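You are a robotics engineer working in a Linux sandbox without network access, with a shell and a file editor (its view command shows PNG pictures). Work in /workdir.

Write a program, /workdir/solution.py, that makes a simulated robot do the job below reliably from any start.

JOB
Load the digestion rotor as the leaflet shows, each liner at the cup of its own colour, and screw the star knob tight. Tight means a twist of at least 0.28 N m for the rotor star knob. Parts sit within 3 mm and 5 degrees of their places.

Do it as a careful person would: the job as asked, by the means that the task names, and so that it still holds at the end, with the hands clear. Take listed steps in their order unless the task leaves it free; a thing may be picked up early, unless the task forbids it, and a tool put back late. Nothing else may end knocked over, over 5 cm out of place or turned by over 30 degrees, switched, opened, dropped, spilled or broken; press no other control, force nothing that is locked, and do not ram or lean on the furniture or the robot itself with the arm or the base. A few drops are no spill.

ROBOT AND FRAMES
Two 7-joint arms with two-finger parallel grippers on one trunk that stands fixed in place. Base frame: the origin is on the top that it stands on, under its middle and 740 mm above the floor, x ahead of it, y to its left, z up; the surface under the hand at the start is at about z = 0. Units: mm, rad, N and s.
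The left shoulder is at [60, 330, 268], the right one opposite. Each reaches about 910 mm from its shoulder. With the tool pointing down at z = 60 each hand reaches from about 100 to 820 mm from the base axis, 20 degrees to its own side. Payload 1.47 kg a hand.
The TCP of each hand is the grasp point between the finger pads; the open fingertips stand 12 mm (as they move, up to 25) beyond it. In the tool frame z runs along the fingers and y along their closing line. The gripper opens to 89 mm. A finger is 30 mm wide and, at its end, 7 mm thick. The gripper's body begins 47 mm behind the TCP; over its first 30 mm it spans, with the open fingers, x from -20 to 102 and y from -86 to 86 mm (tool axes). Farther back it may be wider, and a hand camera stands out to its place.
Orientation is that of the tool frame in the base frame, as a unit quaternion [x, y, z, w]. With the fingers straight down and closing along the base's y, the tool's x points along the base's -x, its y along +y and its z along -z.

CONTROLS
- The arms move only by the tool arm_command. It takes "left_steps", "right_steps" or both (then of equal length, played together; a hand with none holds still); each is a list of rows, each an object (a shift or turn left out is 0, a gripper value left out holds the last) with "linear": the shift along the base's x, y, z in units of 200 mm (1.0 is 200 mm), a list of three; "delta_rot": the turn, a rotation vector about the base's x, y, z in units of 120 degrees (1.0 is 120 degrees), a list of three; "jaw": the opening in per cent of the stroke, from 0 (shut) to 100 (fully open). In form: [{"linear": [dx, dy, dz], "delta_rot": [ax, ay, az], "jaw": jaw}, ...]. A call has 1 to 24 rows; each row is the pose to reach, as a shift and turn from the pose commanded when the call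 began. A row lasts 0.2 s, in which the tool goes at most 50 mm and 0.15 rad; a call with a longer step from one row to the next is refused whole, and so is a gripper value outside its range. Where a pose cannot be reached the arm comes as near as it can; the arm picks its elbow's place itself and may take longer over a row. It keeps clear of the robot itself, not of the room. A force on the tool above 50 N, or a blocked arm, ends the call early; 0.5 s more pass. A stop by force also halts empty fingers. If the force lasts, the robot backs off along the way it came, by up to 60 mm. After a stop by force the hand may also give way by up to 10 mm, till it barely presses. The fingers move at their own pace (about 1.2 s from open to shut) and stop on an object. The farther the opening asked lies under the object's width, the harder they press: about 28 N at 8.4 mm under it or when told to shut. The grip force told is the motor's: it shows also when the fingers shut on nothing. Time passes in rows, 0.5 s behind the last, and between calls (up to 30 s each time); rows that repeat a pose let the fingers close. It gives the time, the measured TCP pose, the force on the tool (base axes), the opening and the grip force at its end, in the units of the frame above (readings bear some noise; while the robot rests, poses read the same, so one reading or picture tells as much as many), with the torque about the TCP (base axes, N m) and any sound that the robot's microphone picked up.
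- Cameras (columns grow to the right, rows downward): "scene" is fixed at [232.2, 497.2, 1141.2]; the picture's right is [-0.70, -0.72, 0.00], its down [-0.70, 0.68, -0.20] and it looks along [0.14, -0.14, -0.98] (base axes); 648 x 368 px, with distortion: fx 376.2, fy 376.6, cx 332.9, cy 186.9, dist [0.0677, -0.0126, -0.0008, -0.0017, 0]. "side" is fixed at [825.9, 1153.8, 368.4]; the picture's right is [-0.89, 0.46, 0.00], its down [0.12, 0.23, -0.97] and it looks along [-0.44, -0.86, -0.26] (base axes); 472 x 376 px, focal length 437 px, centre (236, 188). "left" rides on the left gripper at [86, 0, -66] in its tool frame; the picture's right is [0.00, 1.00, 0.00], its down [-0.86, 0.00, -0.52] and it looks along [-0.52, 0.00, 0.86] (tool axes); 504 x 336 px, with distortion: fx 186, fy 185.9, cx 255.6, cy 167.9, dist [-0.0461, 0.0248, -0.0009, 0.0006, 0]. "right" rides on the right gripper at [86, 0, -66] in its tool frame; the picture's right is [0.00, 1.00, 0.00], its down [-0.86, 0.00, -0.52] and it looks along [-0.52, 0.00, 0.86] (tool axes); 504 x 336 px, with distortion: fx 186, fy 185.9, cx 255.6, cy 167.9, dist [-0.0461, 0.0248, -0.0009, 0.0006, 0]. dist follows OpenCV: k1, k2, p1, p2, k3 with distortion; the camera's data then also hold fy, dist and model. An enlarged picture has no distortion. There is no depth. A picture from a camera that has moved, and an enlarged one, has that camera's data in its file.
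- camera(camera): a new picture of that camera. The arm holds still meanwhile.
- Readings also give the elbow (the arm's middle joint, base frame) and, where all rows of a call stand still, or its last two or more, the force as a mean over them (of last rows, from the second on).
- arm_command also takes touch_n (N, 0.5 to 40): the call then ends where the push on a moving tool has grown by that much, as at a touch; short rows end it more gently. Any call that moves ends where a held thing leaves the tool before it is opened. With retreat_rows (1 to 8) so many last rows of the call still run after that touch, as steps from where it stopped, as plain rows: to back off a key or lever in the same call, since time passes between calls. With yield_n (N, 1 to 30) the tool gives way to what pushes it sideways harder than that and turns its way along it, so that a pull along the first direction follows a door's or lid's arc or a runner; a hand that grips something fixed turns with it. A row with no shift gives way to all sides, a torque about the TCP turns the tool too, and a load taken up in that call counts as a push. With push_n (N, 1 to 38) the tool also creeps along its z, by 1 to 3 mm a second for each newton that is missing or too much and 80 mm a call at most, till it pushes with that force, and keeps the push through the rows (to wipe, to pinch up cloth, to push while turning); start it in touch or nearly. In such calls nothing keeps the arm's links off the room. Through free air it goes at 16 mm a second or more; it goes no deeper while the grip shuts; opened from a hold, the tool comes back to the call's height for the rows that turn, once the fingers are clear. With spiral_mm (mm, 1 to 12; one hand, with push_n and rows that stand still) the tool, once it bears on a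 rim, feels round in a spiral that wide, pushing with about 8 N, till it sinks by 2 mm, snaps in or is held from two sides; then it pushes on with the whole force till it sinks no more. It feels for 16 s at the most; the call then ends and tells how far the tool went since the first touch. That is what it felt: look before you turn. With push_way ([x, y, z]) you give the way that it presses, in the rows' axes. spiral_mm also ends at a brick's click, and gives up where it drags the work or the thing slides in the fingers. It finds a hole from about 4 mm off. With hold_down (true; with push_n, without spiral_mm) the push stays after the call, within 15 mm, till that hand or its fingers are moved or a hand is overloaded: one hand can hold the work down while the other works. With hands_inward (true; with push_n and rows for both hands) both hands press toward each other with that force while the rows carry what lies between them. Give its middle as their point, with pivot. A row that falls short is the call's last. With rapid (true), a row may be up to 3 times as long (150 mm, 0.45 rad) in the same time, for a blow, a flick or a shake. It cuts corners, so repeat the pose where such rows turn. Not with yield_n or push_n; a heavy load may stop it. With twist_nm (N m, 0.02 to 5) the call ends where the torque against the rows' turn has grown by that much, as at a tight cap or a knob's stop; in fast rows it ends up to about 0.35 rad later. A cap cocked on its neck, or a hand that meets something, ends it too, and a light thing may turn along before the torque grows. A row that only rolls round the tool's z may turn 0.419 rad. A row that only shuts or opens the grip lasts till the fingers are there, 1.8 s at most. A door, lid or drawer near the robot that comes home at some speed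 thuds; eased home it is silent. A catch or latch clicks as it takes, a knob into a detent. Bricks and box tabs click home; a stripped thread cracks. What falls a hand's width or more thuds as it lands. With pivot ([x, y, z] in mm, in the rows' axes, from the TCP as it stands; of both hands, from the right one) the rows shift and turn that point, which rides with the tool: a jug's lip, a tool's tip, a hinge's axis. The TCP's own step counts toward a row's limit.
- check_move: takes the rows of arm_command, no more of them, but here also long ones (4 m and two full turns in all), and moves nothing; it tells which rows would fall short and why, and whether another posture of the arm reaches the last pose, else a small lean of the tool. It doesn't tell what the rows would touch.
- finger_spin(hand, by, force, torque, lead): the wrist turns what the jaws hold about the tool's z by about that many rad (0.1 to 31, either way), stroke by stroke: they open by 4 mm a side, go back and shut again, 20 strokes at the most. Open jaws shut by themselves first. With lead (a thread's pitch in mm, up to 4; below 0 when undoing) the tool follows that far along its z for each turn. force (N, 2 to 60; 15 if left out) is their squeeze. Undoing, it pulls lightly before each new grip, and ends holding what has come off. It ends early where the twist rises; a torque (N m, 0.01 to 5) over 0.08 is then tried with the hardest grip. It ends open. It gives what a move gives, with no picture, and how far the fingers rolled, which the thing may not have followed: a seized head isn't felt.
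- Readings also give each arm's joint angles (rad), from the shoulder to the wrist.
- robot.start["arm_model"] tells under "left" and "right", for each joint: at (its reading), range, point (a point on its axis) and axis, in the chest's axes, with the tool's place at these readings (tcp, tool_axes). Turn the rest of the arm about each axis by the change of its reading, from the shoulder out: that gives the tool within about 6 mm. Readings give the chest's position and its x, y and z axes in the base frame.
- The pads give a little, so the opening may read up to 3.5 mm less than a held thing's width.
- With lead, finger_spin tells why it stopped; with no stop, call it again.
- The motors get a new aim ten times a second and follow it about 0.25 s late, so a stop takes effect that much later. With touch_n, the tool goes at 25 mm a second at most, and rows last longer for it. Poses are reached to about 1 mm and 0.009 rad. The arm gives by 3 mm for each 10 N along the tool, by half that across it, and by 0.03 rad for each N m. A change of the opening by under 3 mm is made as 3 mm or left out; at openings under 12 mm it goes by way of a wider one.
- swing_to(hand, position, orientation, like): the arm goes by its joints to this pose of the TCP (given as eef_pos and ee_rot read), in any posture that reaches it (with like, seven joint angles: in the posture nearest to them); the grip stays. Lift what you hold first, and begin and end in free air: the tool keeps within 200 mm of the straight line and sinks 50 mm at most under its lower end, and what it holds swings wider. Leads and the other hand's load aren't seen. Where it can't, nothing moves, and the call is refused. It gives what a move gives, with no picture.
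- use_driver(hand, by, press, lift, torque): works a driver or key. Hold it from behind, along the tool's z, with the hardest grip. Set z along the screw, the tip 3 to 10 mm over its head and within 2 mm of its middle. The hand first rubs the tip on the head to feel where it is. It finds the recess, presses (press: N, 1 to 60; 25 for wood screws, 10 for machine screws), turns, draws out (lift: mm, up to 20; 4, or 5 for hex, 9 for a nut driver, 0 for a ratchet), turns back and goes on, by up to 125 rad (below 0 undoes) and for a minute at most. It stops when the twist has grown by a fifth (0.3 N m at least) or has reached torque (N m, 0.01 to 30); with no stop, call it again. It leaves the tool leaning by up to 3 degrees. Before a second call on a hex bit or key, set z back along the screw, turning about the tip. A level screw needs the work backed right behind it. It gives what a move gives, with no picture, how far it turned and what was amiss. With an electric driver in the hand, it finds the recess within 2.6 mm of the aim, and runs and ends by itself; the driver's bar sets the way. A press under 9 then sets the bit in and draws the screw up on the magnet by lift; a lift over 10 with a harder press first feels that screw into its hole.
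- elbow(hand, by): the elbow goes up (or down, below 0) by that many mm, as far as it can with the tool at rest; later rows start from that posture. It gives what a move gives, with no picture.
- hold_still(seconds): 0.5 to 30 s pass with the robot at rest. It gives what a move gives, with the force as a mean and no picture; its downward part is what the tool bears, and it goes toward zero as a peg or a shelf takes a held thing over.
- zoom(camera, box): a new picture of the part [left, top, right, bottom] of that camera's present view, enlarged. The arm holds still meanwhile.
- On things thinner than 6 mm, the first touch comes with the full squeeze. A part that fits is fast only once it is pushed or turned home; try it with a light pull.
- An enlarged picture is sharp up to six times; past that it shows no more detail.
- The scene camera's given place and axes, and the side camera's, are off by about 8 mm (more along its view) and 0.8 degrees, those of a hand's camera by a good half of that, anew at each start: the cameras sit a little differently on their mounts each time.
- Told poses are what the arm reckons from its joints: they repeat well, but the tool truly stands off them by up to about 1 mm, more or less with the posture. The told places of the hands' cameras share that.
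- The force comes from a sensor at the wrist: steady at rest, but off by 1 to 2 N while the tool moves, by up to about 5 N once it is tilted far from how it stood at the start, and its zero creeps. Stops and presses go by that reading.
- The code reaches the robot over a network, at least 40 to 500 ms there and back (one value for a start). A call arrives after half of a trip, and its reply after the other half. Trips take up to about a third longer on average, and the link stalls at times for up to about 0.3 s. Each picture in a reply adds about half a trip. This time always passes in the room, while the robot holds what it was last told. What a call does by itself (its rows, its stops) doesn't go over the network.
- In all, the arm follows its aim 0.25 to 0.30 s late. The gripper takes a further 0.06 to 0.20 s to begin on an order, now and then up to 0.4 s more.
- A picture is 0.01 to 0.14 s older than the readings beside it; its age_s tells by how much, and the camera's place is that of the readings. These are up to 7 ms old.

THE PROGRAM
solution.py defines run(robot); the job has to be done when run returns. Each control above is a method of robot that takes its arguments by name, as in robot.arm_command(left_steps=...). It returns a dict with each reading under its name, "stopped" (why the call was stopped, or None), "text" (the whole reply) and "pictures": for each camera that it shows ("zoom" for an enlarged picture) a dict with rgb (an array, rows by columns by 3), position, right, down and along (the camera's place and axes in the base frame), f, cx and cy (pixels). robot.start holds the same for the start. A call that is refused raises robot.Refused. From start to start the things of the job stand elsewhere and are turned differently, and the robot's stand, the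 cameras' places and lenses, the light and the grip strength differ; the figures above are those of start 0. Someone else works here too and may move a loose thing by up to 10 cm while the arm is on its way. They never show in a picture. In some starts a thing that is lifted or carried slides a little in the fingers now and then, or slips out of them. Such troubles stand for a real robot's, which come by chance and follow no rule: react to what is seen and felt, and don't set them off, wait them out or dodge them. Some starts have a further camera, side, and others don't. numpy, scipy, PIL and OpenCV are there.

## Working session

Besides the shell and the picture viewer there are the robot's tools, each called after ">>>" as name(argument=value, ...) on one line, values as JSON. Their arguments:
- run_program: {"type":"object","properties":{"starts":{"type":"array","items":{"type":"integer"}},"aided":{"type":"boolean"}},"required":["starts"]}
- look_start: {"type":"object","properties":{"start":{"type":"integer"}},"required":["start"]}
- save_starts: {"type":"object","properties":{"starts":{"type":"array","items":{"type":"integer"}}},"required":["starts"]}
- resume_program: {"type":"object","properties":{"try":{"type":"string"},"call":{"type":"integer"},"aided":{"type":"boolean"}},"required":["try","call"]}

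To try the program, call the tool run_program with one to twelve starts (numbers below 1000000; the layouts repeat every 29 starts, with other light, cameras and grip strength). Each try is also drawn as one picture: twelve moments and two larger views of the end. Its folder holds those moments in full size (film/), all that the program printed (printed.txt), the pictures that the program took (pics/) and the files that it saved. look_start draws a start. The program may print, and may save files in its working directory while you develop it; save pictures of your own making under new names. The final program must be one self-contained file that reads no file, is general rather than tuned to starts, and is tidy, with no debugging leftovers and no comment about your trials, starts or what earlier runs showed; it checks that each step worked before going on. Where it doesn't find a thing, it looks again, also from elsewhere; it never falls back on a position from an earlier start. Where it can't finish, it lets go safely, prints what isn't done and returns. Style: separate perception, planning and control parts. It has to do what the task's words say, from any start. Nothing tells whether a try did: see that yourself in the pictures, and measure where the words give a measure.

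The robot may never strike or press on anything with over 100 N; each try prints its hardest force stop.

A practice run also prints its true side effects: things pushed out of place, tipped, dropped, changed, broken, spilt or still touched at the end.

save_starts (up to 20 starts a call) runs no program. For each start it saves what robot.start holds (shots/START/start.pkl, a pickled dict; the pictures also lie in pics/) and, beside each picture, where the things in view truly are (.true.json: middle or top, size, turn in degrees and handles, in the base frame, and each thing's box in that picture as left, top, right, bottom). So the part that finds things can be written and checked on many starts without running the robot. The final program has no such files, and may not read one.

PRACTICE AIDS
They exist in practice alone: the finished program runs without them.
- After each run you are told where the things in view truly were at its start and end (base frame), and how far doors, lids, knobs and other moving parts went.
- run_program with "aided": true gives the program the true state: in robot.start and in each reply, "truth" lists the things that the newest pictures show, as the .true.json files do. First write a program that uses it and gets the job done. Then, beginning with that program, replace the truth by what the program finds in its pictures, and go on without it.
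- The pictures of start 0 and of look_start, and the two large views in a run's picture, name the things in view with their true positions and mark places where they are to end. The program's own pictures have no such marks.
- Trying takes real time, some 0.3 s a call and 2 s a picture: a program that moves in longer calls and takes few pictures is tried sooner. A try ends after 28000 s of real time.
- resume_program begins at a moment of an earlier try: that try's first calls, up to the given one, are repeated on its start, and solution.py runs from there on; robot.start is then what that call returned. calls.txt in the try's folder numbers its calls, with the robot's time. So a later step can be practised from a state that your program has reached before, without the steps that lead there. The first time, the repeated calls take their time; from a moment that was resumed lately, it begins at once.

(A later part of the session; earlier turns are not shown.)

>>> run_program(starts=[21,14,25,28,33,39])

```text
start 21: the program ran to its end; ended at 682 s after 456 calls; force stops 0; side effects: none; picture: runs/026_start21/film.png
truly, at the start (base frame, mm): digestion rotor middle [330.0, -172.0, 84.0], turned -137.0 degrees; pressure sleeve middle [268.0, -365.0, 42.0], turned 110.0 degrees; red banded liner middle [557.0, -205.0, 52.0], turned 84.0 degrees; liner lid middle [294.0, 73.0, 14.0], turned 134.0 degrees; pressure sleeve middle [480.0, -125.0, 42.0], turned -70.0 degrees; yellow banded liner middle [455.0, -346.0, 52.0], turned -6.0 degrees; liner lid middle [197.0, -105.0, 14.0], turned -37.0 degrees; pressure sleeve middle [48.0, -183.0, 42.0], turned -171.0 degrees; green banded liner middle [496.0, -234.0, 52.0], turned -159.0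 degrees; liner lid middle [393.0, -423.0, 14.0], turned 82.0 degrees; pressure sleeve middle [196.0, -313.0, 42.0], turned -135.0 degrees; blue banded liner middle [546.0, -466.0, 52.0], turned 145.0 degrees; liner lid middle [349.0, -475.0, 14.0], turned 99.0 degrees; rotor clamping cross middle [170.0, 108.0, 15.0], turned 49.0 degrees; rotor star knob middle [609.0, -366.0, 11.0], turned -107.0 degrees; leaflet middle [591.0, -32.0, 133.0], turned -45.0 degrees
truly, at the end (base frame, mm): digestion rotor middle [302.0, -233.0, 84.0], turned -135.0 degrees; pressure sleeve middle [302.0, -289.0, 56.0], turned 70.0 degrees; red banded liner middle [301.0, -177.0, 66.0], turned 126.0 degrees; liner lid middle [245.0, -233.0, 124.0], turned -165.0 degrees; pressure sleeve middle [245.0, -234.0, 56.0], turned 71.0 degrees; yellow banded liner middle [245.0, -234.0, 66.0], turned 148.0 degrees; liner lid middle [303.0, -288.0, 124.0], turned -107.0 degrees; pressure sleeve middle [301.0, -177.0, 56.0], turned 159.0 degrees; green banded liner middle [302.0, -288.0, 66.0], turned 128.0 degrees; liner lid middle [301.0, -177.0, 124.0], turned 132.0 degrees; pressure sleeve middle [358.0, -233.0, 56.0], turned -85.0 degrees; blue banded liner middle [358.0, -233.0, 66.0], turned 172.0 degrees; liner lid middle [358.0, -233.0, 124.0], turned 149.0 degrees; rotor clamping cross middle [302.0, -233.0, 138.0], turned 45.0 degrees; rotor star knob middle [302.0, -233.0, 164.0], turned -78.0 degrees; leaflet middle [591.0, -32.0, 133.0], turned -45.0 degrees
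sleeve at the yellow cup: the rotor is not where it was
The rotor is loaded and the knob tightened to 0.45 N m.
real 446 s, cpu 30 s, calls 456

start 14: the program ran to its end; ended at 753 s after 485 calls; force stops 0; side effects: none; picture: runs/026_start14/film.png
truly, at the start (base frame, mm): digestion rotor middle [355.0, -229.0, 84.0], turned -51.0 degrees; pressure sleeve middle [59.0, -202.0, 42.0], turned 25.0 degrees; red banded liner middle [707.0, -241.0, 52.0], turned -88.0 degrees; liner lid middle [433.0, -92.0, 14.0], turned -166.0 degrees; pressure sleeve middle [281.0, -65.0, 42.0], turned 150.0 degrees; yellow banded liner middle [470.0, -328.0, 52.0], turned -174.0 degrees; liner lid middle [246.0, -374.0, 14.0], turned -35.0 degrees; pressure sleeve middle [234.0, -141.0, 42.0], turned 5.0 degrees; green banded liner middle [540.0, -242.0, 52.0], turned -41.0 degrees; liner lid middle [632.0, -292.0, 14.0], turned -59.0 degrees; pressure sleeve middle [177.0, -38.0, 42.0], turned -112.0 degrees; blue banded liner middle [554.0, -372.0, 52.0], turned -147.0 degrees; liner lid middle [402.0, -405.0, 14.0], turned 143.0 degrees; rotor clamping cross middle [162.0, 133.0, 15.0], turned 85.0 degrees; rotor star knob middle [698.0, -458.0, 11.0], turned -10.0 degrees; leaflet middle [564.0, 0.0, 133.0], turned -44.0 degrees
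truly, at the end (base frame, mm): digestion rotor middle [298.0, -259.0, 84.0], turned -56.0 degrees; pressure sleeve middle [354.0, -269.0, 56.0], turned -58.0 degrees; red banded liner middle [243.0, -248.0, 66.0], turned 5.0 degrees; liner lid middle [288.0, -314.0, 124.0], turned 134.0 degrees; pressure sleeve middle [309.0, -204.0, 56.0], turned 148.0 degrees; yellow banded liner middle [288.0, -314.0, 66.0], turned 100.0 degrees; liner lid middle [354.0, -269.0, 124.0], turned 55.0 degrees; pressure sleeve middle [243.0, -249.0, 56.0], turned -30.0 degrees; green banded liner middle [354.0, -269.0, 66.0], turned -39.0 degrees; liner lid middle [243.0, -248.0, 124.0], turned 51.0 degrees; pressure sleeve middle [288.0, -314.0, 56.0], turned 108.0 degrees; blue banded liner middle [309.0, -204.0, 66.0], turned -97.0 degrees; liner lid middle [309.0, -203.0, 124.0], turned -177.0 degrees; rotor clamping cross middle [299.0, -259.0, 138.0], turned -56.0 degrees; rotor star knob middle [298.0, -259.0, 164.0], turned 30.0 degrees; leaflet middle [564.0, 0.0, 133.0], turned -44.0 degrees
sleeve at the red cup: the rotor is not where it was
liner at the yellow cup: a move was stopped: stopped in row 4 (right hand): the held thing left the tool; the commanded pose is now the measured one
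The rotor is loaded and the knob tightened to 0.44 N m.
real 491 s, cpu 37 s, calls 485

start 25: the program ran to its end; ended at 804 s after 497 calls; force stops 0; side effects: none; picture: runs/026_start25/film.png
truly, at the start (base frame, mm): digestion rotor middle [365.0, 160.0, 84.0], turned 127.0 degrees; pressure sleeve middle [342.0, 377.0, 42.0], turned -62.0 degrees; red banded liner middle [341.0, -144.0, 52.0], turned 20.0 degrees; liner lid middle [689.0, 361.0, 14.0], turned 139.0 degrees; pressure sleeve middle [426.0, 494.0, 42.0], turned -92.0 degrees; yellow banded liner middle [281.0, 40.0, 52.0], turned 148.0 degrees; liner lid middle [286.0, 291.0, 14.0], turned -121.0 degrees; pressure sleeve middle [523.0, 250.0, 42.0], turned -79.0 degrees; green banded liner middle [297.0, -28.0, 52.0], turned -84.0 degrees; liner lid middle [203.0, 112.0, 14.0], turned -121.0 degrees; pressure sleeve middle [447.0, 295.0, 42.0], turned 105.0 degrees; blue banded liner middle [91.0, 163.0, 52.0], turned -121.0 degrees; liner lid middle [156.0, 48.0, 14.0], turned 158.0 degrees; rotor clamping cross middle [552.0, 559.0, 15.0], turned -153.0 degrees; rotor star knob middle [227.0, -136.0, 11.0], turned -41.0 degrees; leaflet middle [556.0, 23.0, 133.0], turned -132.0 degrees
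truly, at the end (base frame, mm): digestion rotor middle [365.0, 160.0, 84.0], turned 127.0 degrees; pressure sleeve middle [309.0, 168.0, 56.0], turned 129.0 degrees; red banded liner middle [421.0, 151.0, 66.0], turned -29.0 degrees; liner lid middle [420.0, 151.0, 124.0], turned 108.0 degrees; pressure sleeve middle [357.0, 104.0, 56.0], turned 140.0 degrees; yellow banded liner middle [374.0, 215.0, 66.0], turned -102.0 degrees; liner lid middle [357.0, 104.0, 124.0], turned -149.0 degrees; pressure sleeve middle [421.0, 151.0, 56.0], turned -77.0 degrees; green banded liner middle [309.0, 168.0, 66.0], turned 176.0 degrees; liner lid middle [310.0, 168.0, 124.0], turned -169.0 degrees; pressure sleeve middle [374.0, 216.0, 56.0], turned 176.0 degrees; blue banded liner middle [357.0, 104.0, 66.0], turned -120.0 degrees; liner lid middle [374.0, 215.0, 124.0], turned -100.0 degrees; rotor clamping cross middle [366.0, 160.0, 138.0], turned 126.0 degrees; rotor star knob middle [365.0, 160.0, 164.0], turned 21.0 degrees; leaflet middle [556.0, 23.0, 133.0], turned -132.0 degrees
lid at the green cup: the part is no longer where it was
The rotor is loaded and the knob tightened to 0.43 N m.
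real 500 s, cpu 43 s, calls 497

start 28: the program ran to its end; ended at 742 s after 444 calls; force stops 0; side effects: none; picture: runs/026_start28/film.png
truly, at the start (base frame, mm): digestion rotor middle [320.0, 174.0, 84.0], turned -133.0 degrees; pressure sleeve middle [633.0, 272.0, 42.0], turned 23.0 degrees; red banded liner middle [314.0, -170.0, 52.0], turned -180.0 degrees; liner lid middle [424.0, 506.0, 14.0], turned -124.0 degrees; pressure sleeve middle [756.0, 370.0, 42.0], turned -79.0 degrees; yellow banded liner middle [271.0, 30.0, 52.0], turned 149.0 degrees; liner lid middle [507.0, 144.0, 14.0], turned -133.0 degrees; pressure sleeve middle [403.0, 399.0, 42.0], turned 42.0 degrees; green banded liner middle [309.0, -44.0, 52.0], turned -79.0 degrees; liner lid middle [320.0, 402.0, 14.0], turned -43.0 degrees; pressure sleeve middle [529.0, 325.0, 42.0], turned -169.0 degrees; blue banded liner middle [106.0, 97.0, 52.0], turned -79.0 degrees; liner lid middle [183.0, 289.0, 14.0], turned 115.0 degrees; rotor clamping cross middle [616.0, 570.0, 15.0], turned -138.0 degrees; rotor star knob middle [206.0, -122.0, 11.0], turned 117.0 degrees; leaflet middle [577.0, 12.0, 133.0], turned -135.0 degrees
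truly, at the end (base frame, mm): digestion rotor middle [319.0, 174.0, 84.0], turned -135.0 degrees; pressure sleeve middle [319.0, 118.0, 56.0], turned -37.0 degrees; red banded liner middle [319.0, 230.0, 66.0], turned -178.0 degrees; liner lid middle [263.0, 174.0, 124.0], turned 106.0 degrees; pressure sleeve middle [375.0, 174.0, 56.0], turned 110.0 degrees; yellow banded liner middle [263.0, 174.0, 66.0], turned 58.0 degrees; liner lid middle [319.0, 230.0, 124.0], turned -112.0 degrees; pressure sleeve middle [262.0, 174.0, 56.0], turned -118.0 degrees; green banded liner middle [319.0, 117.0, 66.0], turned -81.0 degrees; liner lid middle [320.0, 117.0, 124.0], turned -102.0 degrees; pressure sleeve middle [319.0, 230.0, 56.0], turned -88.0 degrees; blue banded liner middle [375.0, 174.0, 66.0], turned -27.0 degrees; liner lid middle [375.0, 173.0, 124.0], turned 85.0 degrees; rotor clamping cross middle [319.0, 174.0, 138.0], turned 135.0 degrees; rotor star knob middle [319.0, 174.0, 164.0], turned 170.0 degrees; leaflet middle [577.0, 12.0, 133.0], turned -135.0 degrees
The rotor is loaded and the knob tightened to 0.45 N m.
real 475 s, cpu 32 s, calls 444

start 33: the program ran to its end; ended at 870 s after 553 calls; force stops 0; side effects: none; picture: runs/026_start33/film.png
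truly, at the start (base frame, mm): digestion rotor middle [263.0, 273.0, 84.0], turned 152.0 degrees; pressure sleeve middle [559.0, 261.0, 42.0], turned 129.0 degrees; red banded liner middle [95.0, -30.0, 52.0], turned 14.0 degrees; liner lid middle [455.0, 187.0, 14.0], turned -34.0 degrees; pressure sleeve middle [481.0, 125.0, 42.0], turned -132.0 degrees; yellow banded liner middle [140.0, 132.0, 52.0], turned 84.0 degrees; liner lid middle [489.0, 237.0, 14.0], turned -40.0 degrees; pressure sleeve middle [414.0, 477.0, 42.0], turned -141.0 degrees; green banded liner middle [277.0, -21.0, 52.0], turned -131.0 degrees; liner lid middle [402.0, 68.0, 14.0], turned -89.0 degrees; pressure sleeve middle [345.0, 119.0, 42.0], turned 149.0 degrees; blue banded liner middle [175.0, 21.0, 52.0], turned -97.0 degrees; liner lid middle [204.0, 83.0, 14.0], turned -169.0 degrees; rotor clamping cross middle [502.0, 378.0, 15.0], turned 25.0 degrees; rotor star knob middle [158.0, -89.0, 11.0], turned -35.0 degrees; leaflet middle [487.0, -63.0, 133.0], turned -135.0 degrees
truly, at the end (base frame, mm): digestion rotor middle [262.0, 272.0, 84.0], turned 151.0 degrees; pressure sleeve middle [316.0, 287.0, 56.0], turned 156.0 degrees; red banded liner middle [316.0, 287.0, 66.0], turned 32.0 degrees; liner lid middle [317.0, 287.0, 124.0], turned -28.0 degrees; pressure sleeve middle [278.0, 218.0, 56.0], turned 94.0 degrees; yellow banded liner middle [247.0, 327.0, 66.0], turned 126.0 degrees; liner lid middle [278.0, 218.0, 124.0], turned -54.0 degrees; pressure sleeve middle [209.0, 257.0, 56.0], turned 173.0 degrees; green banded liner middle [209.0, 256.0, 66.0], turned 142.0 degrees; liner lid middle [209.0, 256.0, 124.0], turned -173.0 degrees; pressure sleeve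 middle [247.0, 326.0, 56.0], turned -114.0 degrees; blue banded liner middle [279.0, 218.0, 66.0], turned -64.0 degrees; liner lid middle [247.0, 326.0, 124.0], turned -63.0 degrees; rotor clamping cross middle [262.0, 272.0, 138.0], turned -29.0 degrees; rotor star knob middle [262.0, 272.0, 164.0], turned 54.0 degrees
sleeve at the green cup: this grip can't seat the part
sleeve at the green cup: this grip can't seat the part
liner at the yellow cup: the part sat off its place
liner at the yellow cup: the part sat off its place
The rotor is loaded and the knob tightened to 0.47 N m.
real 585 s, cpu 73 s, calls 553

start 39: the program ran to its end; ended at 770 s after 504 calls; force stops 6, the hardest at 90 N; side effects: none; picture: runs/026_start39/film.png
truly, at the start (base frame, mm): digestion rotor middle [268.0, -314.0, 84.0], turned -85.0 degrees; pressure sleeve middle [55.0, -191.0, 42.0], turned -14.0 degrees; red banded liner middle [516.0, -553.0, 52.0], turned 91.0 degrees; liner lid middle [480.0, 27.0, 14.0], turned 24.0 degrees; pressure sleeve middle [441.0, -254.0, 42.0], turned -38.0 degrees; yellow banded liner middle [327.0, -488.0, 52.0], turned -135.0 degrees; liner lid middle [119.0, -125.0, 14.0], turned 67.0 degrees; pressure sleeve middle [402.0, -151.0, 42.0], turned -97.0 degrees; green banded liner middle [408.0, -521.0, 52.0], turned -70.0 degrees; liner lid middle [407.0, -408.0, 14.0], turned -27.0 degrees; pressure sleeve middle [222.0, -75.0, 42.0], turned 65.0 degrees; blue banded liner middle [246.0, -536.0, 52.0], turned -107.0 degrees; liner lid middle [244.0, -605.0, 14.0], turned 75.0 degrees; rotor clamping cross middle [142.0, 82.0, 15.0], turned -20.0 degrees; rotor star knob middle [448.0, -665.0, 11.0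], turned 23.0 degrees; leaflet middle [592.0, -295.0, 133.0], turned -92.0 degrees
truly, at the end (base frame, mm): digestion rotor middle [268.0, -314.0, 84.0], turned -85.0 degrees; pressure sleeve middle [311.0, -351.0, 56.0], turned -115.0 degrees; red banded liner middle [226.0, -278.0, 66.0], turned -92.0 degrees; liner lid middle [305.0, -271.0, 124.0], turned -5.0 degrees; pressure sleeve middle [232.0, -357.0, 56.0], turned 153.0 degrees; yellow banded liner middle [231.0, -357.0, 66.0], turned 149.0 degrees; liner lid middle [312.0, -351.0, 124.0], turned -14.0 degrees; pressure sleeve middle [305.0, -271.0, 56.0], turned -108.0 degrees; green banded liner middle [311.0, -351.0, 66.0], turned -50.0 degrees; liner lid middle [232.0, -357.0, 124.0], turned -67.0 degrees; pressure sleeve middle [225.0, -278.0, 56.0], turned 112.0 degrees; blue banded liner middle [305.0, -271.0, 66.0], turned -47.0 degrees; liner lid middle [226.0, -278.0, 124.0], turned -165.0 degrees; rotor clamping cross middle [268.0, -314.0, 138.0], turned -85.0 degrees; rotor star knob middle [268.0, -314.0, 164.0], turned 109.0 degrees; leaflet middle [592.0, -295.0, 133.0], turned -92.0 degrees
liner at the yellow cup: the part sat off its place
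The rotor is loaded and the knob tightened to 0.45 N m.
real 497 s, cpu 43 s, calls 504
```

```bash
cd /workdir && grep -n -i "limit" runs/026_start39/log.txt | cut -c1-200; grep -n -i -E "limit| [5-9][0-9] N" runs/026_start39/calls.txt | cut -c1-250 | head; grep -n "twisted" runs/026_*/log.txt | cut -c1-120
```

```text
1:  3     [call 3 arm_command] stopped in row 16 (left hand): the force on the tool passed its limit at 60 N (the readings are from after the stop); the commanded pose is now the measured one 
2:  5     [call 5 arm_command] stopped in row 4 (left hand): the force on the tool passed its limit at 59 N (the readings are from after the stop); the commanded pose is now the measured one 
3:  7     [call 7 arm_command] stopped in row 6 (left hand): the force on the tool passed its limit at 62 N (the readings are from after the stop); the commanded pose is now the measured one 
4:  9     [call 9 arm_command] stopped in row 7 (left hand): the force on the tool passed its limit at 50 N (the readings are from after the stop); the commanded pose is now the measured one 
5: 11     [call 11 arm_command] stopped in row 9 (left hand): the force on the tool passed its limit at 90 N (the readings are from after the stop); the commanded pose is now the measured one 
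16: 13     [call 13 arm_command] stopped in row 10 (left hand): the force on the tool passed its limit at 55 N (the readings are from after the stop); the commanded pose is now the measured one 
runs/026_start14/log.txt:372:397   twisted [-0.61 -2.23  7.83] [-1.2 -4.7  3.9]
runs/026_start21/log.txt:356:363   twisted [-0.12 -1.05  8.17] [ 1.1 -1.4  4.2]
runs/026_start25/log.txt:378:409   twisted [-0.44 -0.54  8.59] [-4.  -1.3  3.8]
runs/026_start28/log.txt:350:359   twisted [-2.58 -1.16  8.43] [ 0.  -1.9  4.7]
runs/026_start33/log.txt:446:469   twisted [-2.69 -2.92  7.36] [ 0.8 -4.3  4.9]
runs/026_start39/log.txt:409:418   twisted [0.18 0.   7.85] [-5.8 -1.3  5.1]
```

```bash
cd /workdir; ls; head -40 runs/026_start39/calls.txt; head -30 runs/026_start39/log.txt; wc src/*
```

```text
build.py
built.py
d0.npy
dev_drop.py
dev_log.py
dev_x.py
devlib.py
droplib.py
e1.py
e2.py
e3.py
e4.py
ed.py
explore_lib.py
fitdev.py
kin_test.py
lg.sh
m1.py
m2.py
m3.py
m4.py
m5.py
m6.py
m7.py
m8.py
main.py
meas.py
o2
o4.txt
o7.txt
p1.py
p2.py
p3.py
p4.py
p5.py
p6.py
p7.py
pics
plot_layouts.py
runs
sheet.py
shots
show.sh
slides.py
sol_dev.py
solution.py
src
src_bak1
src_bak2
src_bak3
src_bak4
start0
t_6.py
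t_cal.py
t_col.py
t_cross.py
t_dbg.py
t_det.py
t_fall.py
t_fall2.py
t_far.py
t_geo.py
t_h2.py
t_h3.py
t_held.py
t_near.py
t_plan.py
t_reach.py
t_right.py
t_rot.py
t_seq.py
truth.py
view
1 5.7 s arm_command
2 9.7 s arm_command
3 13.5 s arm_command
4 14.9 s arm_command
5 16.1 s arm_command
6 17.9 s arm_command
7 19.4 s arm_command
8 21.6 s arm_command
9 23.6 s arm_command
10 25.9 s arm_command
11 28.2 s arm_command
12 31.5 s arm_command
13 33.9 s arm_command
14 36.9 s arm_command
15 39.5 s arm_command
16 40.6 s elbow
17 40.6 s zoom
18 44.2 s arm_command
19 44.3 s zoom
20 48.1 s arm_command
21 49.4 s elbow
22 49.4 s zoom
23 53.2 s arm_command
24 54.2 s elbow
25 54.3 s zoom
26 56.4 s arm_command
27 57.5 s elbow
28 57.5 s camera
29 60.7 s zoom
30 60.8 s zoom
31 60.9 s zoom
32 61.1 s zoom
33 61.2 s zoom
34 61.4 s zoom
35 61.5 s zoom
36 61.6 s zoom
37 61.8 s zoom
38 61.9 s zoom
39 65.1 s arm_command
40 66.2 s elbow
  3     [call 3 arm_command] stopped in row 16 (left hand): the force on the tool passed its limit at 60 N (the readings are from after the stop); the commanded pose is now the measured one 
  5     [call 5 arm_command] stopped in row 4 (left hand): the force on the tool passed its limit at 59 N (the readings are from after the stop); the commanded pose is now the measured one 
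  7     [call 7 arm_command] stopped in row 6 (left hand): the force on the tool passed its limit at 62 N (the readings are from after the stop); the commanded pose is now the measured one 
  9     [call 9 arm_command] stopped in row 7 (left hand): the force on the tool passed its limit at 50 N (the readings are from after the stop); the commanded pose is now the measured one 
 11     [call 11 arm_command] stopped in row 9 (left hand): the force on the tool passed its limit at 90 N (the readings are from after the stop); the commanded pose is now the measured one 
 12 short time: 31.5
left_eef_pos: [-297.1, 638.6, 504.7]
left_ee_rot: [0.375, 0.925, -0.037, 0.046]
left_contact_force: [0.0, -0.2, -0.1]
left_moment: [-0.01, -0.01, 0.0]
left_finger_gap: 88.8
left_finger_force: 0.1
left_joint angles: [-2.183, 0.616, -0.935, 0.356, 0.574, 2.375, -0.243]
left_elbow: [-86.0, 464.9, 488.9]
left hand out of reach, approached as far as the arm can: row 10 (row 10: the arm is st
 13     [call 13 arm_command] stopped in row 10 (left hand): the force on the tool passed its limit at 55 N (the readings are from after the stop); the commanded pose is now the measured one 
 16     [call 16 elbow] None 
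 17 sight rotor 0.91 [ 272.44 -319.21    5.29] 0.87
 19 sight rotor 0.90 [ 274.63 -310.86    5.32] 0.87
 21     [call 21 elbow] None 
 22 sight rotor 0.92 [ 266.68 -307.8     5.4 ] 0.87
 24     [call 24 elbow] None 
 25 sight rotor 0.90 [ 262.6  -314.76    5.59] 0.87
 25 calibration right [7.57 4.74 1.02] [4.16 2.01 6.74] 0.17 [0.91 0.90 0.92 0.90]
 27     [call 27 elbow] None 
 29 found sleeve [ 402.86 -150.04   41.88] 0.00 0.92 None True True
 30 found sleeve [ 442.06 -253.14   41.91] 0.00 0.90 None True True
 31 found lid [481.2   27.76  13.94] 0.00 0.85 None True True
 32 found lid [ 407.61 -407.4    14.01] 0.00 0.89 None True True
 33 found knob [ 448.8  -664.63   10.33] 0.00 0.93 None True True
   230    995   8032 src/a_head.py
   211   1367  10612 src/b_perception.py
   443   3181  24699 src/c_outline.py
   379   2713  20383 src/e_planning.py
   227   1140  10353 src/g_control.py
   883   4612  44878 src/i_job.py
  2373  14008 118957 total
```

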